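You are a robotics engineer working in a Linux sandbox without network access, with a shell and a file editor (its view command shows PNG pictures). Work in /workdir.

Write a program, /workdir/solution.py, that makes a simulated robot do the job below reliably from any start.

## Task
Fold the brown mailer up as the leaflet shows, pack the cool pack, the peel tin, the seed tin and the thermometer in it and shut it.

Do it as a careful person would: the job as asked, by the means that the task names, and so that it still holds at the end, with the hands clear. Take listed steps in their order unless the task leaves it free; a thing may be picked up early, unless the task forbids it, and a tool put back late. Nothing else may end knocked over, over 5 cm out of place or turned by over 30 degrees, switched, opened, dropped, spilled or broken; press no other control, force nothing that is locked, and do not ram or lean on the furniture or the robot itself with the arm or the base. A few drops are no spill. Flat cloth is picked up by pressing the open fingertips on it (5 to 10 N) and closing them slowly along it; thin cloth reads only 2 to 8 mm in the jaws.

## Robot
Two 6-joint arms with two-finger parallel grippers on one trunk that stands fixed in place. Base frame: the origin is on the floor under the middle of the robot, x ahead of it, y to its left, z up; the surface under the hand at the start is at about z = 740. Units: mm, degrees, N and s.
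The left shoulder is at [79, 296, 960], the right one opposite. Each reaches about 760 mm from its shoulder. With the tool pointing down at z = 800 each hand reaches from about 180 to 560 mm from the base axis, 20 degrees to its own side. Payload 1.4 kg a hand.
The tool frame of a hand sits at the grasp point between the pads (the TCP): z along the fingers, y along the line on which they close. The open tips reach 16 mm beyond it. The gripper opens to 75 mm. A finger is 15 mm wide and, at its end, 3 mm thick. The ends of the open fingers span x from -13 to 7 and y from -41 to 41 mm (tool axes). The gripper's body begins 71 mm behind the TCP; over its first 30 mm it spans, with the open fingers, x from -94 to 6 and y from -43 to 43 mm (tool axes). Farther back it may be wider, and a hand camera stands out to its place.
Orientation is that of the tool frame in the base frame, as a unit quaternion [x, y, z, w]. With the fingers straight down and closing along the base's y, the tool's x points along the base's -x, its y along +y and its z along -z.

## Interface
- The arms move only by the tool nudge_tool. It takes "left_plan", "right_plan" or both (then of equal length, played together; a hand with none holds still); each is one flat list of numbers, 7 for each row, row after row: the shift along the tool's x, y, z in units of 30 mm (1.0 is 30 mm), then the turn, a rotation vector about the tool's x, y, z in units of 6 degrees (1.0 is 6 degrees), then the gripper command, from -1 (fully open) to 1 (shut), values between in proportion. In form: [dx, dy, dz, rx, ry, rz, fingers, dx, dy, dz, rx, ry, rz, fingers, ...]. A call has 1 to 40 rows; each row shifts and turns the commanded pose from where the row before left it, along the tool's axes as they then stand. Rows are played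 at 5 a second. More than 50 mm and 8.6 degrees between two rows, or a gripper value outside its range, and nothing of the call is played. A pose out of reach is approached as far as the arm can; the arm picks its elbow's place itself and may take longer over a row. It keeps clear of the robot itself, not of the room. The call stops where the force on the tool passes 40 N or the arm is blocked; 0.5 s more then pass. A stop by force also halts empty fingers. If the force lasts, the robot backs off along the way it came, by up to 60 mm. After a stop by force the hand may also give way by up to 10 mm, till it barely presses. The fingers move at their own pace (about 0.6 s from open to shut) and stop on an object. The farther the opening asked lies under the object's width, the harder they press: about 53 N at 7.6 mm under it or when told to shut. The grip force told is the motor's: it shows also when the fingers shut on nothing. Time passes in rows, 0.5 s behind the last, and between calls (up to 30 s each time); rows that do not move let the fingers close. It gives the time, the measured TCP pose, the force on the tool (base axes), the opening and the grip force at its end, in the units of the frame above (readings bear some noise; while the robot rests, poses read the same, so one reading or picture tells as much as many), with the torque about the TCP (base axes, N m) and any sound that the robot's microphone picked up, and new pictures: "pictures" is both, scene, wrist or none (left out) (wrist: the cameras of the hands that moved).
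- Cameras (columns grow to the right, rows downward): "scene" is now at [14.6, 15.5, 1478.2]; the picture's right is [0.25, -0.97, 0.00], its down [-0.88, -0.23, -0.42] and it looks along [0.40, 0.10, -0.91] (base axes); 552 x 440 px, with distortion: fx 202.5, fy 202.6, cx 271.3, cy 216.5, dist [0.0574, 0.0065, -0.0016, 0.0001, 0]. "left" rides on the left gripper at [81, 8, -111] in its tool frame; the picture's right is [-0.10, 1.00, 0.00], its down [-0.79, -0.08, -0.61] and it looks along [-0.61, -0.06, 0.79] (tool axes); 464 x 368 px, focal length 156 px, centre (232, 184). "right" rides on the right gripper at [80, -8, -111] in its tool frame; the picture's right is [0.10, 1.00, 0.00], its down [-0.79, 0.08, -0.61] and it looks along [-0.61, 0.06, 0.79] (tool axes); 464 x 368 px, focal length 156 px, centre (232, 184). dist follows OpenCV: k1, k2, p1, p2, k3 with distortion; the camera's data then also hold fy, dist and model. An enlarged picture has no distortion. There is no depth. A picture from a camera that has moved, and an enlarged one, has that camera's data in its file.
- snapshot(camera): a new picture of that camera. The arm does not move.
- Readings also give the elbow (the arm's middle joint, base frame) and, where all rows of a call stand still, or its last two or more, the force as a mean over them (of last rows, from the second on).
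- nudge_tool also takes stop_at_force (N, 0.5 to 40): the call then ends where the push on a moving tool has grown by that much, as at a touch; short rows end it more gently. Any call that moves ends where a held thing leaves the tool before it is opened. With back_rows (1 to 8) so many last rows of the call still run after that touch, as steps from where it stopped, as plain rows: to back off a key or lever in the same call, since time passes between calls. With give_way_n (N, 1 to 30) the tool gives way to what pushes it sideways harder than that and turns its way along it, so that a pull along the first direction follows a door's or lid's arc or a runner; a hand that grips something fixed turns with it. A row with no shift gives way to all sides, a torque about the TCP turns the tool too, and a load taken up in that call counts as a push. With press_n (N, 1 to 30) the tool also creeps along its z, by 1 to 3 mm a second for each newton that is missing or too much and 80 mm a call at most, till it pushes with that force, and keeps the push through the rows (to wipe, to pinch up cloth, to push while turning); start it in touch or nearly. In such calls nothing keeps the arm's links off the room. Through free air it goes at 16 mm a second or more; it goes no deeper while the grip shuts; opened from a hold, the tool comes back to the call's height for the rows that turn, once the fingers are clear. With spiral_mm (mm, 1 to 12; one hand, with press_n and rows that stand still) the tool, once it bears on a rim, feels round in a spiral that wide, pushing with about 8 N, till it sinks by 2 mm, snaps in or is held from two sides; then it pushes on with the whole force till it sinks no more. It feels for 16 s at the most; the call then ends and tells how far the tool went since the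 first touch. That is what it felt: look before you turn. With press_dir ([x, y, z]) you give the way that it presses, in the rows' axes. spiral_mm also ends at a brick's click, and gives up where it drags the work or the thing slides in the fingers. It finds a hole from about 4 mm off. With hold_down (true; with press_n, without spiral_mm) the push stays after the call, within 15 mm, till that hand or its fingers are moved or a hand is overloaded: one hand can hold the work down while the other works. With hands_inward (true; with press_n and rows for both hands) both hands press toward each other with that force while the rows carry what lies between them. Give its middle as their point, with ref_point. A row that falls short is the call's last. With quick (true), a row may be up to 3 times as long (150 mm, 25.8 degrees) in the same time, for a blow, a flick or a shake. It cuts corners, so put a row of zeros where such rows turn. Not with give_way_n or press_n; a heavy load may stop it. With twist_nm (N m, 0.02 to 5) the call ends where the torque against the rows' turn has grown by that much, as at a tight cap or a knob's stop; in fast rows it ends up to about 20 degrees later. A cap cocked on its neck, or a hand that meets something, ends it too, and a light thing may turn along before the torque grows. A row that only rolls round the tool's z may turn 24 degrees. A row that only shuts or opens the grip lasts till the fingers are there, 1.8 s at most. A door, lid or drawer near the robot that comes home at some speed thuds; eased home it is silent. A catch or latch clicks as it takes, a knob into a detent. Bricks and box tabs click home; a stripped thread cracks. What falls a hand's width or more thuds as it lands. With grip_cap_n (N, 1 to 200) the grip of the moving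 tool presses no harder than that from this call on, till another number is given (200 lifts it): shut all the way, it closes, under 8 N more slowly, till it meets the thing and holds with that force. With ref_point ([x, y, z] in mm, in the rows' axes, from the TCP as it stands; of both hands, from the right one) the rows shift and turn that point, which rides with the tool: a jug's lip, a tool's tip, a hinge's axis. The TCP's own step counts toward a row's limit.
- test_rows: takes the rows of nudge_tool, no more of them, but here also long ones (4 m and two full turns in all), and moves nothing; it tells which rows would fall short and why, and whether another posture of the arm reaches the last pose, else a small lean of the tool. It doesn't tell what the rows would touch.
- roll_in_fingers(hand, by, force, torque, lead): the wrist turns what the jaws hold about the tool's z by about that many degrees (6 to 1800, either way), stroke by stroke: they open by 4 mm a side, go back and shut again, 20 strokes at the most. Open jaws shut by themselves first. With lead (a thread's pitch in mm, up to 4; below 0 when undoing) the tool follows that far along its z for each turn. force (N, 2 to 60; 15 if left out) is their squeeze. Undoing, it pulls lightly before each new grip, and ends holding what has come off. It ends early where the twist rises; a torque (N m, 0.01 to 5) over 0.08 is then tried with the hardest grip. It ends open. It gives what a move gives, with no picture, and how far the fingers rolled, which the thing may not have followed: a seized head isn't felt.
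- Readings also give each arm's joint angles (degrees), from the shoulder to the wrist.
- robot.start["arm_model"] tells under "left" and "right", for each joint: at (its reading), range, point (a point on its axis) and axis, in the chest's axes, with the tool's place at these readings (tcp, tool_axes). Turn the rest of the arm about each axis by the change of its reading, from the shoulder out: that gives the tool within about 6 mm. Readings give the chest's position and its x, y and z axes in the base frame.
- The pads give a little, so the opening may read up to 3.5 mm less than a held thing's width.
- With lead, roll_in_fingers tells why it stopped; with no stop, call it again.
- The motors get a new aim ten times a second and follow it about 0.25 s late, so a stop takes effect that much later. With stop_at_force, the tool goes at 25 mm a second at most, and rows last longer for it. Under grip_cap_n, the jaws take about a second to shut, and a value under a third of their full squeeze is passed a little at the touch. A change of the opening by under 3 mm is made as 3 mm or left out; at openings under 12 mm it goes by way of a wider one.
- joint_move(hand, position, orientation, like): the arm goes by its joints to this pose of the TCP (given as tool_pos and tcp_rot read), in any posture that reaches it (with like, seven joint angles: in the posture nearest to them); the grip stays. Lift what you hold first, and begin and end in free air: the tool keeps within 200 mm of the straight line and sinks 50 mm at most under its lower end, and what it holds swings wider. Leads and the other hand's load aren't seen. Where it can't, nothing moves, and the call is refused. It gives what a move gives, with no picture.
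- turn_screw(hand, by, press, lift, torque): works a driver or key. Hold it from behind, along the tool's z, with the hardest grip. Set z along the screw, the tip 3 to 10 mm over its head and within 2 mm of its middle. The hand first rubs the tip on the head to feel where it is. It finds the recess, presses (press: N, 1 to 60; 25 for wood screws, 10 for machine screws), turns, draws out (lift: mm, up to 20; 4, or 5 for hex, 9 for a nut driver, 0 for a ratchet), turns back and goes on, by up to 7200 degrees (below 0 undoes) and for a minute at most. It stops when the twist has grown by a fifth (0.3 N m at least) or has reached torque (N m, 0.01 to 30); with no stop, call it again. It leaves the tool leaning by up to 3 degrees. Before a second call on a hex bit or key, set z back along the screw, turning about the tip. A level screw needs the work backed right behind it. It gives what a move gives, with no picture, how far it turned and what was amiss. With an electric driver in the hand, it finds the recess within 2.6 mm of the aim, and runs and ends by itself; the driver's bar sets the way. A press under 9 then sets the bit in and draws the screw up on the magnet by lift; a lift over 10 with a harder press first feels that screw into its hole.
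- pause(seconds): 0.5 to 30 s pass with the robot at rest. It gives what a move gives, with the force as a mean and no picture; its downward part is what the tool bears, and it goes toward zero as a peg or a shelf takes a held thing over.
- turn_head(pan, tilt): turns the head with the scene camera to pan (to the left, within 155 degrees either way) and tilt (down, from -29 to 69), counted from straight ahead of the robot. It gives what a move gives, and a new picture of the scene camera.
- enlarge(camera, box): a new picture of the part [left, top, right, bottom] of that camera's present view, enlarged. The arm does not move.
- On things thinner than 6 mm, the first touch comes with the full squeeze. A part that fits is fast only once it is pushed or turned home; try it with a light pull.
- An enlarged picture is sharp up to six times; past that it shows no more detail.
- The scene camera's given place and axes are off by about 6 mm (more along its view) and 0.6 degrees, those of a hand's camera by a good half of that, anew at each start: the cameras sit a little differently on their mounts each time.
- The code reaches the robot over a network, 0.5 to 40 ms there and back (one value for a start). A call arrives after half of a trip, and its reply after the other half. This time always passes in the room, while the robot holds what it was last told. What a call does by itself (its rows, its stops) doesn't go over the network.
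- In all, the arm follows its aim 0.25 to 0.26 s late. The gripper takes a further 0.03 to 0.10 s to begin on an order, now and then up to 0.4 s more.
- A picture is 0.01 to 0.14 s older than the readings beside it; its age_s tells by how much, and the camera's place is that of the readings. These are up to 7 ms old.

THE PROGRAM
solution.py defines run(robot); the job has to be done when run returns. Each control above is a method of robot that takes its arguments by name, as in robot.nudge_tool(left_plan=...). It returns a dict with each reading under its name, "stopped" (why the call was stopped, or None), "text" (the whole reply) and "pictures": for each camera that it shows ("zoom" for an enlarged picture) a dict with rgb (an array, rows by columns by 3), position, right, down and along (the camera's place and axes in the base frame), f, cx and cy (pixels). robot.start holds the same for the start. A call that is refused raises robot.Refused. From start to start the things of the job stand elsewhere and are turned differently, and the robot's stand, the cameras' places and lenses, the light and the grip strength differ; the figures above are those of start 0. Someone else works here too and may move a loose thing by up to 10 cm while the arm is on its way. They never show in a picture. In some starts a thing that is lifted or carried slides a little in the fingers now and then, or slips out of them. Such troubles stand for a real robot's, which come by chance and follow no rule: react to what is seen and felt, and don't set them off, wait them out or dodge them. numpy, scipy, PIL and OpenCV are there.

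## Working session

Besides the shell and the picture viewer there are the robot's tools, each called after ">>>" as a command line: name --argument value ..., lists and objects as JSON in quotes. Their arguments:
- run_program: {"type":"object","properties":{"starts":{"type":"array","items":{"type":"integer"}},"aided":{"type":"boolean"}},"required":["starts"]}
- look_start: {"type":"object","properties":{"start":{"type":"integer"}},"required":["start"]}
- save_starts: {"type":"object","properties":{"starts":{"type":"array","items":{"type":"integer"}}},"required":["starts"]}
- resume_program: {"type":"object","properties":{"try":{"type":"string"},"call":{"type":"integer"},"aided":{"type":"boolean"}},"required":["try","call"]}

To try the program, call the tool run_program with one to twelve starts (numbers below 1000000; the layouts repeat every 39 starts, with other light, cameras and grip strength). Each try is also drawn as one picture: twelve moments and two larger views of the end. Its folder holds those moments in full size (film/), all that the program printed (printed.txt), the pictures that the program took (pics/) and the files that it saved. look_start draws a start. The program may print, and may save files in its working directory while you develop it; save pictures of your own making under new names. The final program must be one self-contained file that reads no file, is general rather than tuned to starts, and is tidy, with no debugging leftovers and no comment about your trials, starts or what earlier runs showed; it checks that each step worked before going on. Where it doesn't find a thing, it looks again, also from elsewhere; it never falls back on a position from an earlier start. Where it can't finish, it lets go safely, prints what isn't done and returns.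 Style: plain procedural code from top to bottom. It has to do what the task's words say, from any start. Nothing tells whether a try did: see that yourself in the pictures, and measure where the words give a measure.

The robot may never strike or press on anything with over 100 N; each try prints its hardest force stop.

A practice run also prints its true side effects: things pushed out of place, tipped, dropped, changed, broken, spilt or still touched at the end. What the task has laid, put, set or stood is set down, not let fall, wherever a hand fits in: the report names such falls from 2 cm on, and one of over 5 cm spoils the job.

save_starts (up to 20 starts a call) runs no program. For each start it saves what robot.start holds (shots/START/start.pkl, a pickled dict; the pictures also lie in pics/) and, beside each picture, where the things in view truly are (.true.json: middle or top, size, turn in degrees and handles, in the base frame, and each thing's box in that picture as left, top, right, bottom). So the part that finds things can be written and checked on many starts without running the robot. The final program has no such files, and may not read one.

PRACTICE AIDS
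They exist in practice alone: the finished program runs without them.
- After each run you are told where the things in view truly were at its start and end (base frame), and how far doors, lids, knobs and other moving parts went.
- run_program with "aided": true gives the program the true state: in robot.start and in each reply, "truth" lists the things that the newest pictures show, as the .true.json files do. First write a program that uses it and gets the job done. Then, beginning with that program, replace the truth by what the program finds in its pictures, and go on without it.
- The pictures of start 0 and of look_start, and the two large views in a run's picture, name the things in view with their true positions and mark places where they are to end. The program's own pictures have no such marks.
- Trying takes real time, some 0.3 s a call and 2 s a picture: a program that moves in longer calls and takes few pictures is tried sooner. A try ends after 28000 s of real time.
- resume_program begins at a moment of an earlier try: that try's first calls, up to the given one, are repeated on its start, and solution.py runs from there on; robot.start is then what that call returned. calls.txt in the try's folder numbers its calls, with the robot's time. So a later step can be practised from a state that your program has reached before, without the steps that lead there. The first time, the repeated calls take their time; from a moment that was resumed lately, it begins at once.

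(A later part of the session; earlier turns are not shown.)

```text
truly, at the end (base frame, mm): brown mailer middle [387.0, 1.0, 741.0], turned -89.0 degrees; brown mailer left wall top middle [385.0, 91.0, 799.0], turned to 93.1 degrees (shut 90.0, open 0.0); brown mailer right wall top middle [389.0, -89.0, 799.0], turned to 91.9 degrees (shut 90.0, open 0.0); brown mailer left front ear middle [353.0, 90.0, 770.0], turned to 89.5 degrees (shut 90.0, open 0.0); brown mailer right front ear middle [357.0, -90.0, 770.0], turned to 89.5 degrees (shut 90.0, open 0.0); brown mailer left outer wall middle [385.0, 94.0, 771.0], turned to 89.5 degrees (shut 90.0, open 0.0); brown mailer right outer wall middle [389.0, -93.0, 771.0], turned to 89.5 degrees (shut 90.0, open 0.0); brown mailer left inner wall middle [385.0, 87.0, 771.0], turned to 86.2 degrees (shut 90.0, open 0.0); brown mailer right inner wall middle [389.0, -86.0, 771.0], turned to 87.4 degrees (shut 90.0, open 0.0); brown mailer left lid wing middle [386.0, 81.0, 776.0], turned to 94.9 degrees (shut 90.0, open 0.0); brown mailer right lid wing middle [389.0, -79.0, 776.0], turned to 95.8 degrees (shut 90.0, open 0.0); brown mailer front wall middle [330.0, 0.0, 770.0], turned to 89.1 degrees (shut 90.0, open 0.0); brown mailer tuck flap middle [333.0, 0.0, 769.0], turned to 88.5 degrees (shut 90.0, open 0.0); brown mailer lid middle [387.0, 1.0, 797.0], turned to 91.1 degrees (shut 90.0, open 0.0); brown mailer back wall middle [443.0, 2.0, 771.0], turned to 91.3 degrees (shut 90.0, open 0.0)
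truly, parts that move: brown mailer right inner wall turns from 90 (shut) to 0 (open) degrees: 0 at the start, 0 to 110.1 on the way, 87.4 at the end; brown mailer right wall top turns from 90 (shut) to 0 (open) degrees: 0 at the start, -0.5 to 97.9 on the way, 91.9 at the end; brown mailer right back ear turns from 90 (shut) to 0 (open) degrees: 0 at the start, -62.4 to 143.7 on the way, 89.5 at the end; brown mailer right outer wall turns from 90 (shut) to 0 (open) degrees: -0 at the start, -0.6 to 90.4 on the way, 89.5 at the end; brown mailer right lid wing turns from 90 (shut) to 0 (open) degrees: 0 at the start, 0 to 162.9 on the way, 95.8 at the end; brown mailer right front ear turns from 90 (shut) to 0 (open) degrees: -0 at the start, -28.9 to 145.7 on the way, 89.5 at the end; brown mailer back wall turns from 90 (shut) to 0 (open) degrees: -0 at the start, -0.1 to 157.8 on the way, 91.3 at the end; brown mailer lid turns from 90 (shut) to 0 (open) degrees: -0 at the start, -60.7 to 91.1 on the way, 91.1 at the end
116 AGAIN sliding the blank into place
313 STOPPED stopped in row 8 (right hand): the held thing left the tool; the commanded pose 
The mailer is folded, packed and shut.

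start 104: the program ran to its end; ended at 1016 s after 554 calls; force stops 1, the hardest at 40 N; side effects: none; picture: runs/127_start104/film.png
truly, at the start (base frame, mm): brown mailer middle [354.0, -91.0, 741.0], turned -46.0 degrees; cool pack middle [291.0, 179.0, 749.0], turned 57.0 degrees; brown mailer inside top [357.0, -88.0, 743.0], turned -46.0 degrees; peel tin middle [429.0, 261.0, 749.0], turned 60.0 degrees; seed tin middle [343.0, -442.0, 749.0], turned 144.0 degrees; thermometer middle [440.0, -349.0, 748.0], turned -170.0 degrees; brown mailer left wall top middle [246.0, 19.0, 741.0], turned to 0.0 degrees (shut 90.0, open 0.0); brown mailer left inner wall middle [223.0, 42.0, 741.0], turned to 0.0 degrees (shut 90.0, open 0.0); brown mailer left outer wall middle [268.0, -4.0, 741.0], turned to -0.0 degrees (shut 90.0, open 0.0); brown mailer left back ear middle [334.0, 50.0, 741.0], turned to 0.0 degrees (shut 90.0, open 0.0); brown mailer left front ear middle [214.0, -68.0, 741.0], turned to -0.0 degrees (shut 90.0, open 0.0); brown mailer right front ear middle [374.0, -232.0, 741.0], turned to -0.0 degrees (shut 90.0, open 0.0); brown mailer left lid wing middle [403.0, 102.0, 741.0], turned to 0.0 degrees (shut 90.0, open 0.0); brown mailer back wall middle [415.0, -31.0, 741.0], turned to -0.0 degrees (shut 90.0, open 0.0); brown mailer front wall middle [293.0, -151.0, 741.0], turned to 0.0 degrees (shut 90.0, open 0.0); brown mailer right outer wall middle [440.0, -179.0, 741.0], turned to -0.0 degrees (shut 90.0, open 0.0)
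truly, at the end (base frame, mm): brown mailer middle [394.0, 5.0, 741.0], turned -89.0 degrees; brown mailer left wall top middle [393.0, 95.0, 799.0], turned to 93.1 degrees (shut 90.0, open 0.0); brown mailer left front ear middle [361.0, 94.0, 770.0], turned to 89.5 degrees (shut 90.0, open 0.0); brown mailer right wall top middle [395.0, -85.0, 800.0], turned to 87.6 degrees (shut 90.0, open 0.0); brown mailer right front ear middle [363.0, -86.0, 770.0], turned to 89.5 degrees (shut 90.0, open 0.0); brown mailer left outer wall middle [393.0, 98.0, 771.0], turned to 89.5 degrees (shut 90.0, open 0.0); brown mailer right outer wall middle [395.0, -89.0, 771.0], turned to 89.5 degrees (shut 90.0, open 0.0); brown mailer left inner wall middle [393.0, 91.0, 771.0], turned to 86.1 degrees (shut 90.0, open 0.0); brown mailer left lid wing middle [393.0, 85.0, 776.0], turned to 93.4 degrees (shut 90.0, open 0.0); brown mailer right inner wall middle [395.0, -82.0, 771.0], turned to 91.7 degrees (shut 90.0, open 0.0); brown mailer right lid wing middle [395.0, -75.0, 776.0], turned to 95.3 degrees (shut 90.0, open 0.0); brown mailer front wall middle [337.0, 4.0, 770.0], turned to 89.1 degrees (shut 90.0, open 0.0); brown mailer tuck flap middle [340.0, 4.0, 769.0], turned to 88.5 degrees (shut 90.0, open 0.0); brown mailer lid middle [394.0, 5.0, 797.0], turned to 91.1 degrees (shut 90.0, open 0.0); brown mailer back wall middle [450.0, 5.0, 771.0], turned to 91.3 degrees (shut 90.0, open 0.0)
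truly, parts that move: brown mailer left wall top turns from 90 (shut) to 0 (open) degrees: 0 at the start, -0.4 to 99.4 on the way, 93.1 at the end; brown mailer left inner wall turns from 90 (shut) to 0 (open) degrees: 0 at the start, -0.1 to 109.9 on the way, 86.1 at the end; brown mailer left outer wall turns from 90 (shut) to 0 (open) degrees: -0 at the start, -0.2 to 90.5 on the way, 89.5 at the end; brown mailer left back ear turns from 90 (shut) to 0 (open) degrees: 0 at the start, -57.2 to 141.9 on the way, 89.5 at the end; brown mailer left front ear turns from 90 (shut) to 0 (open) degrees: -0 at the start, -28.8 to 147.3 on the way, 89.5 at the end; brown mailer right front ear turns from 90 (shut) to 0 (open) degrees: -0 at the start, -28.8 to 145.3 on the way, 89.5 at the end; brown mailer left lid wing turns from 90 (shut) to 0 (open) degrees: 0 at the start, -0.1 to 157.7 on the way, 93.4 at the end; brown mailer back wall turns from 90 (shut) to 0 (open) degrees: -0 at the start, -0.6 to 156.1 on the way, 91.3 at the end
116 AGAIN sliding the blank into place
174 AGAIN lifting the front wall
199 STOPPED stopped in row 6 (left hand): the held thing left the tool; the commanded pose i
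238 STOPPED stopped in row 18 (left hand): the force on the tool passed its limit at 40 N (t
330 STOPPED stopped in row 4 (right hand): the held thing left the tool; the commanded pose 
332 STOPPED stopped in row 7 (right hand): the held thing left the tool; the commanded pose 
The mailer is folded, packed and shut.

start 106: the program ran to its end; ended at 1087 s after 604 calls; force stops 0; side effects: none; picture: runs/127_start106/film.png
truly, at the start (base frame, mm): brown mailer middle [455.0, 211.0, 741.0], turned -134.0 degrees; cool pack middle [378.0, 405.0, 749.0], turned -114.0 degrees; brown mailer inside top [457.0, 208.0, 743.0], turned -134.0 degrees; peel tin middle [513.0, 496.0, 749.0], turned -71.0 degrees; seed tin middle [366.0, -46.0, 749.0], turned -147.0 degrees; thermometer middle [474.0, -64.0, 748.0], turned -52.0 degrees; brown mailer front wall middle [393.0, 270.0, 741.0], turned to 0.0 degrees (shut 90.0, open 0.0); brown mailer right front ear middle [314.0, 187.0, 741.0], turned to -0.0 degrees (shut 90.0, open 0.0); brown mailer left front ear middle [474.0, 352.0, 741.0], turned to -0.0 degrees (shut 90.0, open 0.0); brown mailer right outer wall middle [369.0, 123.0, 741.0], turned to -0.0 degrees (shut 90.0, open 0.0); brown mailer right wall top middle [347.0, 100.0, 741.0], turned to 0.0 degrees (shut 90.0, open 0.0); brown mailer left outer wall middle [540.0, 299.0, 741.0], turned to -0.0 degrees (shut 90.0, open 0.0); brown mailer right inner wall middle [325.0, 77.0, 741.0], turned to 0.0 degrees (shut 90.0, open 0.0); brown mailer left wall top middle [562.0, 322.0, 741.0], turned to 0.0 degrees (shut 90.0, open 0.0); brown mailer back wall middle [516.0, 151.0, 741.0], turned to -0.0 degrees (shut 90.0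, open 0.0); brown mailer left inner wall middle [585.0, 345.0, 741.0], turned to 0.0 degrees (shut 90.0, open 0.0)
truly, at the end (base frame, mm): brown mailer middle [398.0, 1.0, 741.0], turned -88.0 degrees; brown mailer left wall top middle [395.0, 91.0, 799.0], turned to 92.9 degrees (shut 90.0, open 0.0); brown mailer left front ear middle [363.0, 90.0, 770.0], turned to 89.5 degrees (shut 90.0, open 0.0); brown mailer right wall top middle [401.0, -89.0, 799.0], turned to 91.9 degrees (shut 90.0, open 0.0); brown mailer right front ear middle [369.0, -90.0, 770.0], turned to 89.5 degrees (shut 90.0, open 0.0); brown mailer left outer wall middle [395.0, 94.0, 771.0], turned to 89.5 degrees (shut 90.0, open 0.0); brown mailer right outer wall middle [401.0, -93.0, 771.0], turned to 89.5 degrees (shut 90.0, open 0.0); brown mailer left inner wall middle [396.0, 87.0, 771.0], turned to 86.4 degrees (shut 90.0, open 0.0); brown mailer left lid wing middle [396.0, 83.0, 776.0], turned to 90.3 degrees (shut 90.0, open 0.0); brown mailer right inner wall middle [401.0, -85.0, 771.0], turned to 87.4 degrees (shut 90.0, open 0.0); brown mailer right lid wing middle [401.0, -80.0, 776.0], turned to 92.9 degrees (shut 90.0, open 0.0); brown mailer front wall middle [341.0, -1.0, 770.0], turned to 89.1 degrees (shut 90.0, open 0.0); brown mailer tuck flap middle [344.0, -1.0, 769.0], turned to 88.5 degrees (shut 90.0, open 0.0); brown mailer lid middle [399.0, 1.0, 797.0], turned to 91.1 degrees (shut 90.0, open 0.0); brown mailer back wall middle [454.0, 3.0, 771.0], turned to 91.3 degrees (shut 90.0, open 0.0)
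truly, parts that move: brown mailer front wall turns from 90 (shut) to 0 (open) degrees: 0 at the start, 0 to 148.5 on the way, 89.1 at the end; brown mailer right front ear turns from 90 (shut) to 0 (open) degrees: -0 at the start, -34.9 to 144.6 on the way, 89.5 at the end; brown mailer left front ear turns from 90 (shut) to 0 (open) degrees: -0 at the start, -34.9 to 147.8 on the way, 89.5 at the end; brown mailer right outer wall turns from 90 (shut) to 0 (open) degrees: -0 at the start, -0.2 to 90.4 on the way, 89.5 at the end; brown mailer right wall top turns from 90 (shut) to 0 (open) degrees: 0 at the start, -0.9 to 97.6 on the way, 91.9 at the end; brown mailer left outer wall turns from 90 (shut) to 0 (open) degrees: -0 at the start, -0.1 to 90.5 on the way, 89.5 at the end; brown mailer right inner wall turns from 90 (shut) to 0 (open) degrees: 0 at the start, -0.1 to 109.8 on the way, 87.4 at the end; brown mailer left wall top turns from 90 (shut) to 0 (open) degrees: 0 at the start, -1.3 to 99.3 on the way, 92.9 at the end
116 AGAIN sliding the blank into place
124 AGAIN sliding the blank into place
197 AGAIN lifting the tuck flap
336 STOPPED stopped in row 8 (right hand): the held thing left the tool; the commanded pose 
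380 STOPPED stopped in row 8 (left hand): the held thing left the tool; the commanded pose i
409 STOPPED stopped in row 5 (left hand): the held thing left the tool; the commanded pose i
409 FAILED packing the cool pack stopped in row 5 (left hand): the held thing left the tool; the commanded pose is now the measured one
423 AGAIN packing the cool pack
491 FAILED packing the thermometer the thing is no longer there
505 AGAIN packing the thermometer
551 STOPPED stopped in row 9 (left hand): the held thing left the tool; the commanded pose i
The mailer is folded, packed and shut.

start 107: the program ran to its end; ended at 1003 s after 557 calls; force stops 1, the hardest at 40 N; side effects: none; picture: runs/127_start107/film.png
truly, at the start (base frame, mm): brown mailer middle [418.0, -80.0, 741.0], turned 139.0 degrees; cool pack middle [527.0, 220.0, 749.0], turned 33.0 degrees; brown mailer inside top [416.0, -83.0, 743.0], turned 139.0 degrees; peel tin middle [355.0, 240.0, 749.0], turned -21.0 degrees; seed tin middle [326.0, -395.0, 749.0], turned 30.0 degrees; thermometer middle [524.0, -315.0, 748.0], turned -76.0 degrees; brown mailer right inner wall middle [277.0, 42.0, 741.0], turned to 0.0 degrees (shut 90.0, open 0.0); brown mailer right wall top middle [301.0, 21.0, 741.0], turned to 0.0 degrees (shut 90.0, open 0.0); brown mailer back wall middle [362.0, -145.0, 741.0], turned to -0.0 degrees (shut 90.0, open 0.0); brown mailer left back ear middle [450.0, -218.0, 741.0], turned to 0.0 degrees (shut 90.0, open 0.0); brown mailer left lid wing middle [386.0, -276.0, 741.0], turned to 0.0 degrees (shut 90.0, open 0.0); brown mailer lid middle [308.0, -208.0, 741.0], turned to -0.0 degrees (shut 90.0, open 0.0); brown mailer right outer wall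 middle [325.0, 0.0, 741.0], turned to -0.0 degrees (shut 90.0, open 0.0); brown mailer right front ear middle [386.0, 59.0, 741.0], turned to -0.0 degrees (shut 90.0, open 0.0); brown mailer right back ear middle [276.0, -69.0, 741.0], turned to 0.0 degrees (shut 90.0, open 0.0); brown mailer left outer wall middle [511.0, -160.0, 741.0], turned to -0.0 degrees (shut 90.0, open 0.0)
truly, at the end (base frame, mm): brown mailer middle [408.0, 2.0, 741.0], turned -92.0 degrees; brown mailer left wall top middle [411.0, 92.0, 799.0], turned to 92.6 degrees (shut 90.0, open 0.0); brown mailer left front ear middle [379.0, 93.0, 770.0], turned to 89.5 degrees (shut 90.0, open 0.0); brown mailer right wall top middle [406.0, -89.0, 799.0], turned to 91.8 degrees (shut 90.0, open 0.0); brown mailer right front ear middle [374.0, -88.0, 770.0], turned to 89.5 degrees (shut 90.0, open 0.0); brown mailer left outer wall middle [411.0, 95.0, 771.0], turned to 89.5 degrees (shut 90.0, open 0.0); brown mailer right outer wall middle [406.0, -92.0, 771.0], turned to 89.5 degrees (shut 90.0, open 0.0); brown mailer left inner wall middle [411.0, 88.0, 771.0], turned to 86.6 degrees (shut 90.0, open 0.0); brown mailer left lid wing middle [411.0, 81.0, 776.0], turned to 96.5 degrees (shut 90.0, open 0.0); brown mailer right inner wall middle [406.0, -85.0, 771.0], turned to 87.5 degrees (shut 90.0, open 0.0); brown mailer right lid wing middle [406.0, -78.0, 776.0], turned to 95.3 degrees (shut 90.0, open 0.0); brown mailer front wall middle [351.0, 3.0, 770.0], turned to 89.1 degrees (shut 90.0, open 0.0); brown mailer tuck flap middle [354.0, 3.0, 769.0], turned to 88.5 degrees (shut 90.0, open 0.0); brown mailer lid middle [409.0, 2.0, 797.0], turned to 91.1 degrees (shut 90.0,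 open 0.0); brown mailer back wall middle [464.0, 0.0, 771.0], turned to 91.3 degrees (shut 90.0, open 0.0)
truly, parts that move: brown mailer right inner wall turns from 90 (shut) to 0 (open) degrees: 0 at the start, 0 to 111.1 on the way, 87.5 at the end; brown mailer right wall top turns from 90 (shut) to 0 (open) degrees: 0 at the start, -0.8 to 95.9 on the way, 91.8 at the end; brown mailer back wall turns from 90 (shut) to 0 (open) degrees: -0 at the start, -0.4 to 155.4 on the way, 91.3 at the end; brown mailer left back ear turns from 90 (shut) to 0 (open) degrees: 0 at the start, -54.5 to 145.2 on the way, 89.5 at the end; brown mailer left lid wing turns from 90 (shut) to 0 (open) degrees: 0 at the start, -5.3 to 164.1 on the way, 96.5 at the end; brown mailer lid turns from 90 (shut) to 0 (open) degrees: -0 at the start, -57.8 to 91.1 on the way, 91.1 at the end; brown mailer right outer wall turns from 90 (shut) to 0 (open) degrees: -0 at the start, -0.2 to 90.4 on the way, 89.5 at the end; brown mailer right front ear turns from 90 (shut) to 0 (open) degrees: -0 at the start, -41.4 to 145.1 on the way, 89.5 at the end
128 STOPPED stopped in row 17 (left hand): the force on the tool passed its limit at 40 N (t
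128 FAILED sliding the blank into place stopped in row 17 (left hand): the force on the tool passed its limit at 40 N (the readings are from after the stop); the commanded pose is now the measured one
136 AGAIN sliding the blank into place
539 STOPPED stopped in row 6 (right hand): the held thing left the tool; the commanded pose 
The mailer is folded, packed and shut.

start 108: the program ran to its end; ended at 1062 s after 596 calls; force stops 0; side effects: none; picture: runs/127_start108/film.png
truly, at the start (base frame, mm): brown mailer middle [423.0, -20.0, 741.0], turned -35.0 degrees; cool pack middle [512.0, 323.0, 749.0], turned 55.0 degrees; brown mailer inside top [425.0, -16.0, 743.0], turned -35.0 degrees; peel tin middle [358.0, 248.0, 749.0], turned -5.0 degrees; seed tin middle [307.0, -290.0, 749.0], turned -142.0 degrees; thermometer middle [388.0, -308.0, 748.0], turned -6.0 degrees; brown mailer left inner wall middle [271.0, 88.0, 741.0], turned to 0.0 degrees (shut 90.0, open 0.0); brown mailer left wall top middle [297.0, 70.0, 741.0], turned to 0.0 degrees (shut 90.0, open 0.0); brown mailer left back ear middle [378.0, 115.0, 741.0], turned to 0.0 degrees (shut 90.0, open 0.0); brown mailer left outer wall middle [323.0, 51.0, 741.0], turned to -0.0 degrees (shut 90.0, open 0.0); brown mailer front wall middle [373.0, -89.0, 741.0], turned to 0.0 degrees (shut 90.0, open 0.0); brown mailer left front ear middle [280.0, -22.0, 741.0], turned to -0.0 degrees (shut 90.0, open 0.0); brown mailer left lid wing middle [437.0, 179.0, 741.0], turned to 0.0 degrees (shut 90.0, open 0.0); brown mailer right front ear middle [468.0, -155.0, 741.0], turned to -0.0 degrees (shut 90.0, open 0.0); brown mailer back wall middle [472.0, 50.0,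 741.0], turned to -0.0 degrees (shut 90.0, open 0.0); brown mailer lid middle [521.0, 118.0, 741.0], turned to -0.0 degrees (shut 90.0, open 0.0)
truly, at the end (base frame, mm): brown mailer middle [406.0, 6.0, 741.0], turned -91.0 degrees; brown mailer left wall top middle [407.0, 96.0, 799.0], turned to 92.9 degrees (shut 90.0, open 0.0); brown mailer left front ear middle [375.0, 97.0, 770.0], turned to 89.5 degrees (shut 90.0, open 0.0); brown mailer left outer wall middle [407.0, 100.0, 771.0], turned to 89.5 degrees (shut 90.0, open 0.0); brown mailer right wall top middle [404.0, -84.0, 800.0], turned to 90.4 degrees (shut 90.0, open 0.0); brown mailer right front ear middle [372.0, -83.0, 770.0], turned to 89.5 degrees (shut 90.0, open 0.0); brown mailer left inner wall middle [407.0, 93.0, 771.0], turned to 86.4 degrees (shut 90.0, open 0.0); brown mailer left lid wing middle [407.0, 86.0, 776.0], turned to 96.5 degrees (shut 90.0, open 0.0); brown mailer right outer wall middle [404.0, -87.0, 771.0], turned to 89.5 degrees (shut 90.0, open 0.0); brown mailer right inner wall middle [404.0, -80.0, 771.0], turned to 88.9 degrees (shut 90.0, open 0.0); brown mailer right lid wing middle [404.0, -74.0, 776.0], turned to 95.1 degrees (shut 90.0, open 0.0); brown mailer front wall middle [349.0, 7.0, 770.0], turned to 89.1 degrees (shut 90.0, open 0.0); brown mailer tuck flap middle [352.0, 7.0, 769.0], turned to 88.5 degrees (shut 90.0, open 0.0); brown mailer lid middle [406.0, 6.0, 797.0], turned to 91.1 degrees (shut 90.0, open 0.0); brown mailer back wall middle [461.0, 5.0, 771.0], turned to 91.3 degrees (shut 90.0, open 0.0)
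truly, parts that move: brown mailer left inner wall turns from 90 (shut) to 0 (open) degrees: 0 at the start, -0.1 to 107.7 on the way, 86.4 at the end; brown mailer left wall top turns from 90 (shut) to 0 (open) degrees: 0 at the start, -0.7 to 99.4 on the way, 92.9 at the end; brown mailer left back ear turns from 90 (shut) to 0 (open) degrees: 0 at the start, -58.2 to 146.2 on the way, 89.5 at the end; brown mailer left outer wall turns from 90 (shut) to 0 (open) degrees: -0 at the start, -0.1 to 90.4 on the way, 89.5 at the end; brown mailer front wall turns from 90 (shut) to 0 (open) degrees: 0 at the start, 0 to 149.5 on the way, 89.1 at the end; brown mailer left front ear turns from 90 (shut) to 0 (open) degrees: -0 at the start, -38.9 to 147 on the way, 89.5 at the end; brown mailer left lid wing turns from 90 (shut) to 0 (open) degrees: 0 at the start, -0.1 to 162.9 on the way, 96.5 at the end; brown mailer right front ear turns from 90 (shut) to 0 (open) degrees: -0 at the start, -38.9 to 146 on the way, 89.5 at the end
155 AGAIN sliding the blank into place
212 AGAIN lifting the front wall
410 STOPPED stopped in row 7 (left hand): the held thing left the tool; the commanded pose i
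577 STOPPED stopped in row 4 (right hand): the held thing left the tool; the commanded pose 
580 STOPPED stopped in row 2 (right hand): the held thing left the tool; the commanded pose 
The mailer is folded, packed and shut.

start 109: the program ran to its end; ended at 985 s after 541 calls; force stops 2, the hardest at 40 N; side effects: none; picture: runs/127_start109/film.png
truly, at the start (base frame, mm): brown mailer middle [426.0, -22.0, 741.0], turned -2.0 degrees; cool pack middle [598.0, 411.0, 749.0], turned 89.0 degrees; brown mailer inside top [426.0, -18.0, 743.0], turned -2.0 degrees; peel tin middle [435.0, 367.0, 749.0], turned 122.0 degrees; seed tin middle [339.0, -241.0, 749.0], turned -48.0 degrees; thermometer middle [527.0, -224.0, 748.0], turned 45.0 degrees; brown mailer left front ear middle [309.0, -102.0, 741.0], turned to -0.0 degrees (shut 90.0, open 0.0); brown mailer left lid wing middle [328.0, 152.0, 741.0], turned to 0.0 degrees (shut 90.0, open 0.0); brown mailer left outer wall middle [304.0, -18.0, 741.0], turned to -0.0 degrees (shut 90.0, open 0.0); brown mailer lid middle [431.0, 148.0, 741.0], turned to -0.0 degrees (shut 90.0, open 0.0); brown mailer tuck flap middle [434.0, 228.0, 741.0], turned to -0.0 degrees (shut 90.0, open 0.0); brown mailer left wall top middle [271.0, -17.0, 741.0], turned to -0.0 degrees (shut 90.0, open 0.0); brown mailer front wall middle [424.0, -107.0, 741.0], turned to 0.0 degrees (shut 90.0, open 0.0); brown mailer left inner wall middle [240.0, -16.0, 741.0], turned to -0.0 degrees (shut 90.0, open 0.0); brown mailer left back ear middle [314.0, 66.0, 741.0], turned to 0.0 degrees (shut 90.0, open 0.0); brown mailer back wall middle [429.0, 64.0, 741.0], turned to -0.0 degrees (shut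 90.0, open 0.0)
truly, at the end (base frame, mm): brown mailer middle [410.0, 21.0, 741.0], turned -92.0 degrees; brown mailer left wall top middle [413.0, 111.0, 799.0], turned to 93.1 degrees (shut 90.0, open 0.0); brown mailer left front ear middle [381.0, 112.0, 770.0], turned to 89.5 degrees (shut 90.0, open 0.0); brown mailer left outer wall middle [413.0, 114.0, 771.0], turned to 89.5 degrees (shut 90.0, open 0.0); brown mailer left inner wall middle [413.0, 107.0, 771.0], turned to 86.1 degrees (shut 90.0, open 0.0); brown mailer left lid wing middle [413.0, 101.0, 776.0], turned to 95.1 degrees (shut 90.0, open 0.0); brown mailer right wall top middle [407.0, -70.0, 799.0], turned to 91.7 degrees (shut 90.0, open 0.0); brown mailer right front ear middle [375.0, -69.0, 770.0], turned to 89.5 degrees (shut 90.0, open 0.0); brown mailer right outer wall middle [407.0, -73.0, 771.0], turned to 89.5 degrees (shut 90.0, open 0.0); brown mailer right inner wall middle [407.0, -66.0, 771.0], turned to 87.6 degrees (shut 90.0, open 0.0); brown mailer right lid wing middle [408.0, -60.0, 776.0], turned to 94.8 degrees (shut 90.0, open 0.0); brown mailer front wall middle [353.0, 22.0, 770.0], turned to 89.1 degrees (shut 90.0, open 0.0); brown mailer tuck flap middle [356.0, 22.0, 769.0], turned to 88.5 degrees (shut 90.0, open 0.0); brown mailer lid middle [410.0, 21.0, 797.0], turned to 91.1 degrees (shut 90.0, open 0.0); brown mailer back wall middle [466.0, 19.0, 771.0], turned to 91.3 degrees (shut 90.0, open 0.0)
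truly, parts that move: brown mailer left front ear turns from 90 (shut) to 0 (open) degrees: -0 at the start, -53.7 to 147.2 on the way, 89.5 at the end; brown mailer left lid wing turns from 90 (shut) to 0 (open) degrees: 0 at the start, 0 to 160.5 on the way, 95.1 at the end; brown mailer left outer wall turns from 90 (shut) to 0 (open) degrees: -0 at the start, -0.1 to 90.5 on the way, 89.5 at the end; brown mailer lid turns from 90 (shut) to 0 (open) degrees: -0 at the start, -57.5 to 91.1 on the way, 91.1 at the end; brown mailer tuck flap turns from 90 (shut) to 0 (open) degrees: -0 at the start, -0 to 125.3 on the way, 88.5 at the end; brown mailer left wall top turns from 90 (shut) to 0 (open) degrees: -0 at the start, -0.6 to 99.4 on the way, 93.1 at the end; brown mailer front wall turns from 90 (shut) to 0 (open) degrees: 0 at the start, 0 to 153.4 on the way, 89.1 at the end; brown mailer left inner wall turns from 90 (shut) to 0 (open) degrees: -0 at the start, -0.1 to 109.4 on the way, 86.1 at the end
172 STOPPED stopped in row 3 (left hand): the force on the tool passed its limit at 40 N (th
172 FAILED lifting the tuck flap stopped in row 3 (left hand): the force on the tool passed its limit at 40 N (the readings are from after the stop); the commanded pose is now the measured one
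178 AGAIN lifting the tuck flap
187 STOPPED stopped in row 6 (left hand): the held thing left the tool; the commanded pose i
286 STOPPED stopped in row 1 (right hand): the force on the tool passed its limit at 40 N (t
316 STOPPED stopped in row 4 (right hand): the held thing left the tool; the commanded pose 
318 STOPPED stopped in row 8 (right hand): the held thing left the tool; the commanded pose 
362 STOPPED stopped in row 8 (left hand): the held thing left the tool; the commanded pose i
The mailer is folded, packed and shut.

start 110: the program ran to its end; ended at 1050 s after 581 calls; force stops 0; side effects: none; picture: runs/127_start110/film.png
truly, at the start (base frame, mm): brown mailer middle [450.0, -18.0, 741.0], turned -80.0 degrees; cool pack middle [327.0, 384.0, 749.0], turned -143.0 degrees; brown mailer inside top [454.0, -17.0, 743.0], turned -80.0 degrees; peel tin middle [466.0, 330.0, 749.0], turned 134.0 degrees; seed tin middle [547.0, -311.0, 749.0], turned -77.0 degrees; thermometer middle [367.0, -300.0, 748.0], turned 116.0 degrees; brown mailer left front ear middle [347.0, 81.0, 741.0], turned to -0.0 degrees (shut 90.0, open 0.0); brown mailer left wall top middle [423.0, 135.0, 741.0], turned to 0.0 degrees (shut 90.0, open 0.0); brown mailer left inner wall middle [418.0, 166.0, 741.0], turned to 0.0 degrees (shut 90.0, open 0.0); brown mailer left outer wall middle [429.0, 103.0, 741.0], turned to -0.0 degrees (shut 90.0, open 0.0); brown mailer front wall middle [366.0, -32.0, 741.0], turned to 0.0 degrees (shut 90.0, open 0.0); brown mailer right front ear middle [387.0, -145.0, 741.0], turned to -0.0 degrees (shut 90.0, open 0.0); brown mailer left back ear middle [513.0, 110.0, 741.0], turned to 0.0 degrees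 (shut 90.0, open 0.0); brown mailer right outer wall middle [471.0, -138.0, 741.0], turned to -0.0 degrees (shut 90.0, open 0.0); brown mailer back wall middle [535.0, -3.0, 741.0], turned to -0.0 degrees (shut 90.0, open 0.0); brown mailer right wall top middle [477.0, -170.0, 741.0], turned to 0.0 degrees (shut 90.0, open 0.0)
truly, at the end (base frame, mm): brown mailer middle [408.0, 6.0, 741.0], turned -90.0 degrees; brown mailer left wall top middle [408.0, 96.0, 799.0], turned to 93.1 degrees (shut 90.0, open 0.0); brown mailer left front ear middle [376.0, 96.0, 770.0], turned to 89.5 degrees (shut 90.0, open 0.0); brown mailer right wall top middle [408.0, -85.0, 800.0], turned to 88.6 degrees (shut 90.0, open 0.0); brown mailer left outer wall middle [408.0, 99.0, 771.0], turned to 89.5 degrees (shut 90.0, open 0.0); brown mailer right front ear middle [376.0, -85.0, 770.0], turned to 89.5 degrees (shut 90.0, open 0.0); brown mailer left inner wall middle [408.0, 92.0, 771.0], turned to 86.1 degrees (shut 90.0, open 0.0); brown mailer left lid wing middle [408.0, 86.0, 776.0], turned to 94.7 degrees (shut 90.0, open 0.0); brown mailer right outer wall middle [408.0, -88.0, 771.0], turned to 89.5 degrees (shut 90.0, open 0.0); brown mailer right inner wall middle [408.0, -81.0, 771.0], turned to 90.7 degrees (shut 90.0, open 0.0); brown mailer right lid wing middle [408.0, -74.0, 776.0], turned to 96.5 degrees (shut 90.0, open 0.0); brown mailer front wall middle [351.0, 6.0, 770.0], turned to 89.1 degrees (shut 90.0, open 0.0); brown mailer tuck flap middle [354.0, 6.0, 769.0], turned to 88.5 degrees (shut 90.0, open 0.0); brown mailer lid middle [408.0, 6.0, 797.0], turned to 91.1 degrees (shut 90.0, open 0.0); brown mailer back wall middle [464.0, 5.0, 771.0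], turned to 91.3 degrees (shut 90.0, open 0.0)
truly, parts that move: brown mailer left front ear turns from 90 (shut) to 0 (open) degrees: -0 at the start, -27.9 to 146.7 on the way, 89.5 at the end; brown mailer left wall top turns from 90 (shut) to 0 (open) degrees: 0 at the start, -0.4 to 99.2 on the way, 93.1 at the end; brown mailer left inner wall turns from 90 (shut) to 0 (open) degrees: 0 at the start, 0 to 108.9 on the way, 86.1 at the end; brown mailer left outer wall turns from 90 (shut) to 0 (open) degrees: -0 at the start, -0.5 to 90.5 on the way, 89.5 at the end; brown mailer front wall turns from 90 (shut) to 0 (open) degrees: 0 at the start, 0 to 146.8 on the way, 89.1 at the end; brown mailer right front ear turns from 90 (shut) to 0 (open) degrees: -0 at the start, -27.9 to 146.4 on the way, 89.5 at the end; brown mailer left back ear turns from 90 (shut) to 0 (open) degrees: 0 at the start, -39.8 to 142.9 on the way, 89.5 at the end; brown mailer right outer wall turns from 90 (shut) to 0 (open) degrees: -0 at the start, -0.1 to 90.4 on the way, 89.5 at the end
133 AGAIN sliding the blank into place
141 AGAIN sliding the blank into place
336 STOPPED stopped in row 4 (right hand): the held thing left the tool; the commanded pose 
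338 STOPPED stopped in row 7 (right hand): the held thing left the tool; the commanded pose 
406 STOPPED stopped in row 4 (left hand): the held thing left the tool; the commanded pose i
406 FAILED packing the cool pack stopped in row 4 (left hand): the held thing left the tool; the commanded pose is now the measured one
418 AGAIN packing the cool pack
562 STOPPED stopped in row 15 (right hand): the held thing left the tool; the commanded pose
The mailer is folded, packed and shut.

start 111: the program ran to its end; ended at 1031 s after 569 calls; force stops 0; side effects: none; picture: runs/127_start111/film.png
truly, at the start (base frame, mm): brown mailer middle [364.0, 3.0, 741.0], turned -61.0 degrees; cool pack middle [349.0, 340.0, 749.0], turned 132.0 degrees; brown mailer inside top [368.0, 5.0, 743.0], turned -61.0 degrees; peel tin middle [480.0, 272.0, 749.0], turned 42.0 degrees; seed tin middle [432.0, -391.0, 749.0], turned -26.0 degrees; thermometer middle [279.0, -261.0, 748.0], turned -115.0 degrees; brown mailer left outer wall middle [305.0, 110.0, 741.0], turned to -0.0 degrees (shut 90.0, open 0.0); brown mailer left wall top middle [289.0, 138.0, 741.0], turned to 0.0 degrees (shut 90.0, open 0.0); brown mailer left back ear middle [382.0, 144.0, 741.0], turned to 0.0 degrees (shut 90.0, open 0.0); brown mailer left inner wall middle [273.0, 166.0, 741.0], turned to 0.0 degrees (shut 90.0, open 0.0); brown mailer left front ear middle [235.0, 62.0, 741.0], turned to -0.0 degrees (shut 90.0, open 0.0); brown mailer right front ear middle [346.0, -138.0, 741.0], turned to -0.0 degrees (shut 90.0, open 0.0); brown mailer front wall middle [290.0, -38.0, 741.0], turned to 0.0 degrees (shut 90.0, open 0.0); brown mailer back wall middle [439.0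, 45.0, 741.0], turned to -0.0 degrees (shut 90.0, open 0.0); brown mailer right outer wall middle [424.0, -104.0, 741.0], turned to -0.0 degrees (shut 90.0, open 0.0); brown mailer left lid wing middle [463.0, 176.0, 741.0], turned to 0.0 degrees (shut 90.0, open 0.0)
truly, at the end (base frame, mm): brown mailer middle [401.0, 12.0, 741.0], turned -90.0 degrees; brown mailer left wall top middle [402.0, 102.0, 799.0], turned to 92.8 degrees (shut 90.0, open 0.0); brown mailer left front ear middle [370.0, 102.0, 770.0], turned to 89.5 degrees (shut 90.0, open 0.0); brown mailer left outer wall middle [402.0, 105.0, 771.0], turned to 89.5 degrees (shut 90.0, open 0.0); brown mailer left inner wall middle [402.0, 98.0, 771.0], turned to 86.5 degrees (shut 90.0, open 0.0); brown mailer left lid wing middle [402.0, 92.0, 776.0], turned to 95.4 degrees (shut 90.0, open 0.0); brown mailer right wall top middle [401.0, -78.0, 799.0], turned to 91.5 degrees (shut 90.0, open 0.0); brown mailer right front ear middle [369.0, -78.0, 770.0], turned to 89.5 degrees (shut 90.0, open 0.0); brown mailer right outer wall middle [401.0, -82.0, 771.0], turned to 89.5 degrees (shut 90.0, open 0.0); brown mailer right inner wall middle [401.0, -74.0, 771.0], turned to 87.8 degrees (shut 90.0, open 0.0); brown mailer right lid wing middle [401.0, -68.0, 776.0], turned to 95.4 degrees (shut 90.0, open 0.0); brown mailer front wall middle [344.0, 12.0, 770.0], turned to 89.1 degrees (shut 90.0, open 0.0); brown mailer tuck flap middle [347.0, 12.0, 769.0], turned to 88.5 degrees (shut 90.0, open 0.0); brown mailer lid middle [401.0, 12.0, 797.0], turned to 91.1 degrees (shut 90.0, open 0.0); brown mailer back wall middle [457.0, 12.0, 771.0], turned to 91.3 degrees (shut 90.0, open 0.0)
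truly, parts that move: brown mailer left outer wall turns from 90 (shut) to 0 (open) degrees: -0 at the start, -0.2 to 90.4 on the way, 89.5 at the end; brown mailer left wall top turns from 90 (shut) to 0 (open) degrees: 0 at the start, -1.3 to 97.1 on the way, 92.8 at the end; brown mailer left back ear turns from 90 (shut) to 0 (open) degrees: 0 at the start, -49.2 to 142.9 on the way, 89.5 at the end; brown mailer left inner wall turns from 90 (shut) to 0 (open) degrees: 0 at the start, -0.1 to 105.3 on the way, 86.5 at the end; brown mailer left front ear turns from 90 (shut) to 0 (open) degrees: -0 at the start, -30.1 to 150.2 on the way, 89.5 at the end; brown mailer right front ear turns from 90 (shut) to 0 (open) degrees: -0 at the start, -30.1 to 145.2 on the way, 89.5 at the end; brown mailer front wall turns from 90 (shut) to 0 (open) degrees: 0 at the start, 0 to 147.5 on the way, 89.1 at the end; brown mailer back wall turns from 90 (shut) to 0 (open) degrees: -0 at the start, -0.1 to 153.8 on the way, 91.3 at the end
133 AGAIN sliding the blank into place
200 STOPPED stopped in row 6 (left hand): the held thing left the tool; the commanded pose i
331 STOPPED stopped in row 7 (right hand): the held thing left the tool; the commanded pose 
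362 AGAIN lifting the left inner wall
551 STOPPED stopped in row 2 (right hand): the held thing left the tool; the commanded pose 
The mailer is folded, packed and shut.

start 112: the program ran to its end; ended at 1072 s after 599 calls; force stops 0; side effects: none; picture: runs/127_start112/film.png
truly, at the start (base frame, mm): brown mailer middle [318.0, -15.0, 741.0], turned -111.0 degrees; cool pack middle [283.0, 240.0, 749.0], turned -22.0 degrees; brown mailer inside top [322.0, -17.0, 743.0], turned -111.0 degrees; peel tin middle [424.0, 304.0, 749.0], turned -179.0 degrees; seed tin middle [316.0, -283.0, 749.0], turned -93.0 degrees; thermometer middle [381.0, -286.0, 748.0], turned -93.0 degrees; brown mailer right back ear middle [357.0, -152.0, 741.0], turned to 0.0 degrees (shut 90.0, open 0.0); brown mailer right lid wing middle [441.0, -172.0, 741.0], turned to 0.0 degrees (shut 90.0, open 0.0); brown mailer right outer wall middle [275.0, -130.0, 741.0], turned to -0.0 degrees (shut 90.0, open 0.0); brown mailer right wall top middle [264.0, -160.0, 741.0], turned to 0.0 degrees (shut 90.0, open 0.0); brown mailer right inner wall middle [253.0, -190.0, 741.0], turned to 0.0 degrees (shut 90.0, open 0.0); brown mailer back wall middle [398.0, -45.0, 741.0], turned to -0.0 degrees (shut 90.0, open 0.0); brown mailer left front ear middle [280.0, 122.0, 741.0], turned to -0.0 degrees (shut 90.0, open 0.0); brown mailer lid middle [477.0, -75.0, 741.0], turned to -0.0 degrees (shut 90.0, open 0.0); brown mailer front wall middle [238.0, 15.0, 741.0], turned to 0.0 degrees (shut 90.0, open 0.0); brown mailer left outer wall middle [361.0, 100.0, 741.0], turned to -0.0 degrees (shut 90.0, open 0.0)
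truly, at the end (base frame, mm): brown mailer middle [407.0, 0.0, 741.0], turned -89.0 degrees; brown mailer right wall top middle [408.0, -91.0, 800.0], turned to 90.4 degrees (shut 90.0, open 0.0); brown mailer left wall top middle [406.0, 90.0, 799.0], turned to 92.6 degrees (shut 90.0, open 0.0); brown mailer right front ear middle [376.0, -91.0, 770.0], turned to 89.5 degrees (shut 90.0, open 0.0); brown mailer left front ear middle [374.0, 89.0, 770.0], turned to 89.5 degrees (shut 90.0, open 0.0); brown mailer right outer wall middle [408.0, -94.0, 771.0], turned to 89.5 degrees (shut 90.0, open 0.0); brown mailer left outer wall middle [406.0, 93.0, 771.0], turned to 89.5 degrees (shut 90.0, open 0.0); brown mailer right inner wall middle [408.0, -87.0, 771.0], turned to 88.9 degrees (shut 90.0, open 0.0); brown mailer left inner wall middle [406.0, 86.0, 771.0], turned to 86.6 degrees (shut 90.0, open 0.0); brown mailer right lid wing middle [408.0, -80.0, 776.0], turned to 96.0 degrees (shut 90.0, open 0.0); brown mailer left lid wing middle [407.0, 80.0, 776.0], turned to 95.1 degrees (shut 90.0, open 0.0); brown mailer front wall middle [350.0, -1.0, 770.0], turned to 89.1 degrees (shut 90.0, open 0.0); brown mailer tuck flap middle [353.0, -1.0, 769.0], turned to 88.5 degrees (shut 90.0, open 0.0); brown mailer lid middle [408.0, 0.0, 797.0], turned to 91.1 degrees (shut 90.0, open 0.0); brown mailer back wall middle [463.0, 0.0, 771.0], turned to 91.3 degrees (shut 90.0, open 0.0)
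truly, parts that move: brown mailer right back ear turns from 90 (shut) to 0 (open) degrees: 0 at the start, -55.2 to 141.9 on the way, 89.5 at the end; brown mailer right lid wing turns from 90 (shut) to 0 (open) degrees: 0 at the start, 0 to 162.1 on the way, 96 at the end; brown mailer right outer wall turns from 90 (shut) to 0 (open) degrees: -0 at the start, -0.2 to 90.4 on the way, 89.5 at the end; brown mailer right wall top turns from 90 (shut) to 0 (open) degrees: 0 at the start, -1.5 to 92.5 on the way, 90.4 at the end; brown mailer right inner wall turns from 90 (shut) to 0 (open) degrees: 0 at the start, -0.1 to 111 on the way, 88.9 at the end; brown mailer back wall turns from 90 (shut) to 0 (open) degrees: -0 at the start, -0.5 to 155.6 on the way, 91.3 at the end; brown mailer left front ear turns from 90 (shut) to 0 (open) degrees: -0 at the start, -39.9 to 148.3 on the way, 89.5 at the end; brown mailer lid turns from 90 (shut) to 0 (open) degrees: -0 at the start, -57.5 to 91.1 on the way, 91.1 at the end
150 AGAIN sliding the blank into place
208 AGAIN lifting the front wall
342 AGAIN lifting the right inner wall
375 STOPPED stopped in row 4 (right hand): the held thing left the tool; the commanded pose 
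377 STOPPED stopped in row 7 (right hand): the held thing left the tool; the commanded pose 
The mailer is folded, packed and shut.

start 113: the program ran to its end; ended at 1010 s after 570 calls; force stops 1, the hardest at 40 N; side effects: none; picture: runs/127_start113/film.png
truly, at the start (base frame, mm): brown mailer middle [347.0, -10.0, 741.0], turned -124.0 degrees; cool pack middle [319.0, 382.0, 749.0], turned 167.0 degrees; brown mailer inside top [350.0, -13.0, 743.0], turned -124.0 degrees; peel tin middle [420.0, 293.0, 749.0], turned 29.0 degrees; seed tin middle [322.0, -259.0, 749.0], turned 170.0 degrees; thermometer middle [452.0, -304.0, 748.0], turned -173.0 degrees; brown mailer right outer wall middle [278.0, -112.0, 741.0], turned to -0.0 degrees (shut 90.0, open 0.0); brown mailer right back ear middle [352.0, -153.0, 741.0], turned to 0.0 degrees (shut 90.0, open 0.0); brown mailer right wall top middle [260.0, -139.0, 741.0], turned to 0.0 degrees (shut 90.0, open 0.0); brown mailer right inner wall middle [242.0, -165.0, 741.0], turned to 0.0 degrees (shut 90.0, open 0.0); brown mailer back wall middle [417.0, -58.0, 741.0], turned to -0.0 degrees (shut 90.0, open 0.0); brown mailer right front ear middle [212.0, -58.0, 741.0], turned to -0.0 degrees (shut 90.0, open 0.0); brown mailer right lid wing middle [430.0, -191.0, 741.0], turned to 0.0 degrees (shut 90.0, open 0.0); brown mailer front wall middle [276.0, 37.0, 741.0], turned to 0.0 degrees (shut 90.0, open 0.0); brown mailer left front ear middle [341.0, 132.0, 741.0], turned to -0.0 degrees (shut 90.0, open 0.0); brown mailer lid middle [487.0, -105.0, 741.0], turned to -0.0 degrees (shut 90.0, open 0.0)
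truly, at the end (base frame, mm): brown mailer middle [394.0, 5.0, 741.0], turned -88.0 degrees; brown mailer right wall top middle [396.0, -85.0, 799.0], turned to 91.6 degrees (shut 90.0, open 0.0); brown mailer right front ear middle [364.0, -86.0, 770.0], turned to 89.5 degrees (shut 90.0, open 0.0); brown mailer left wall top middle [392.0, 95.0, 799.0], turned to 92.8 degrees (shut 90.0, open 0.0); brown mailer left front ear middle [360.0, 94.0, 770.0], turned to 89.5 degrees (shut 90.0, open 0.0); brown mailer right outer wall middle [396.0, -88.0, 771.0], turned to 89.5 degrees (shut 90.0, open 0.0); brown mailer left outer wall middle [392.0, 99.0, 771.0], turned to 89.5 degrees (shut 90.0, open 0.0); brown mailer right inner wall middle [396.0, -81.0, 771.0], turned to 87.7 degrees (shut 90.0, open 0.0); brown mailer right lid wing middle [396.0, -75.0, 776.0], turned to 95.8 degrees (shut 90.0, open 0.0); brown mailer left inner wall middle [392.0, 92.0, 771.0], turned to 86.5 degrees (shut 90.0, open 0.0); brown mailer left lid wing middle [392.0, 85.0, 776.0], turned to 95.9 degrees (shut 90.0, open 0.0); brown mailer front wall middle [337.0, 4.0, 770.0], turned to 89.2 degrees (shut 90.0, open 0.0); brown mailer tuck flap middle [340.0, 4.0, 769.0], turned to 88.4 degrees (shut 90.0, open 0.0); brown mailer lid middle [394.0, 5.0, 797.0], turned to 91.2 degrees (shut 90.0, open 0.0); brown mailer back wall middle [450.0, 7.0, 771.0], turned to 91.2 degrees (shut 90.0, open 0.0)
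truly, parts that move: brown mailer right outer wall turns from 90 (shut) to 0 (open) degrees: -0 at the start, -0.2 to 90.5 on the way, 89.5 at the end; brown mailer right back ear turns from 90 (shut) to 0 (open) degrees: 0 at the start, -51 to 141.9 on the way, 89.5 at the end; brown mailer right wall top turns from 90 (shut) to 0 (open) degrees: 0 at the start, -0.3 to 93.7 on the way, 91.6 at the end; brown mailer right inner wall turns from 90 (shut) to 0 (open) degrees: 0 at the start, -0.1 to 111 on the way, 87.7 at the end; brown mailer back wall turns from 90 (shut) to 0 (open) degrees: -0 at the start, -0.1 to 154.2 on the way, 91.2 at the end; brown mailer right front ear turns from 90 (shut) to 0 (open) degrees: -0 at the start, -38.3 to 144.6 on the way, 89.5 at the end; brown mailer right lid wing turns from 90 (shut) to 0 (open) degrees: 0 at the start, 0 to 163.8 on the way, 95.8 at the end; brown mailer front wall turns from 90 (shut) to 0 (open) degrees: 0 at the start, 0 to 149.3 on the way, 89.2 at the end
235 STOPPED stopped in row 13 (right hand): the force on the tool passed its limit at 40 N (
325 STOPPED stopped in row 4 (right hand): the held thing left the tool; the commanded pose 
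327 STOPPED stopped in row 7 (right hand): the held thing left the tool; the commanded pose 
458 FAILED packing the thermometer the thing is no longer there
472 AGAIN packing the thermometer
The mailer is folded, packed and shut.
```

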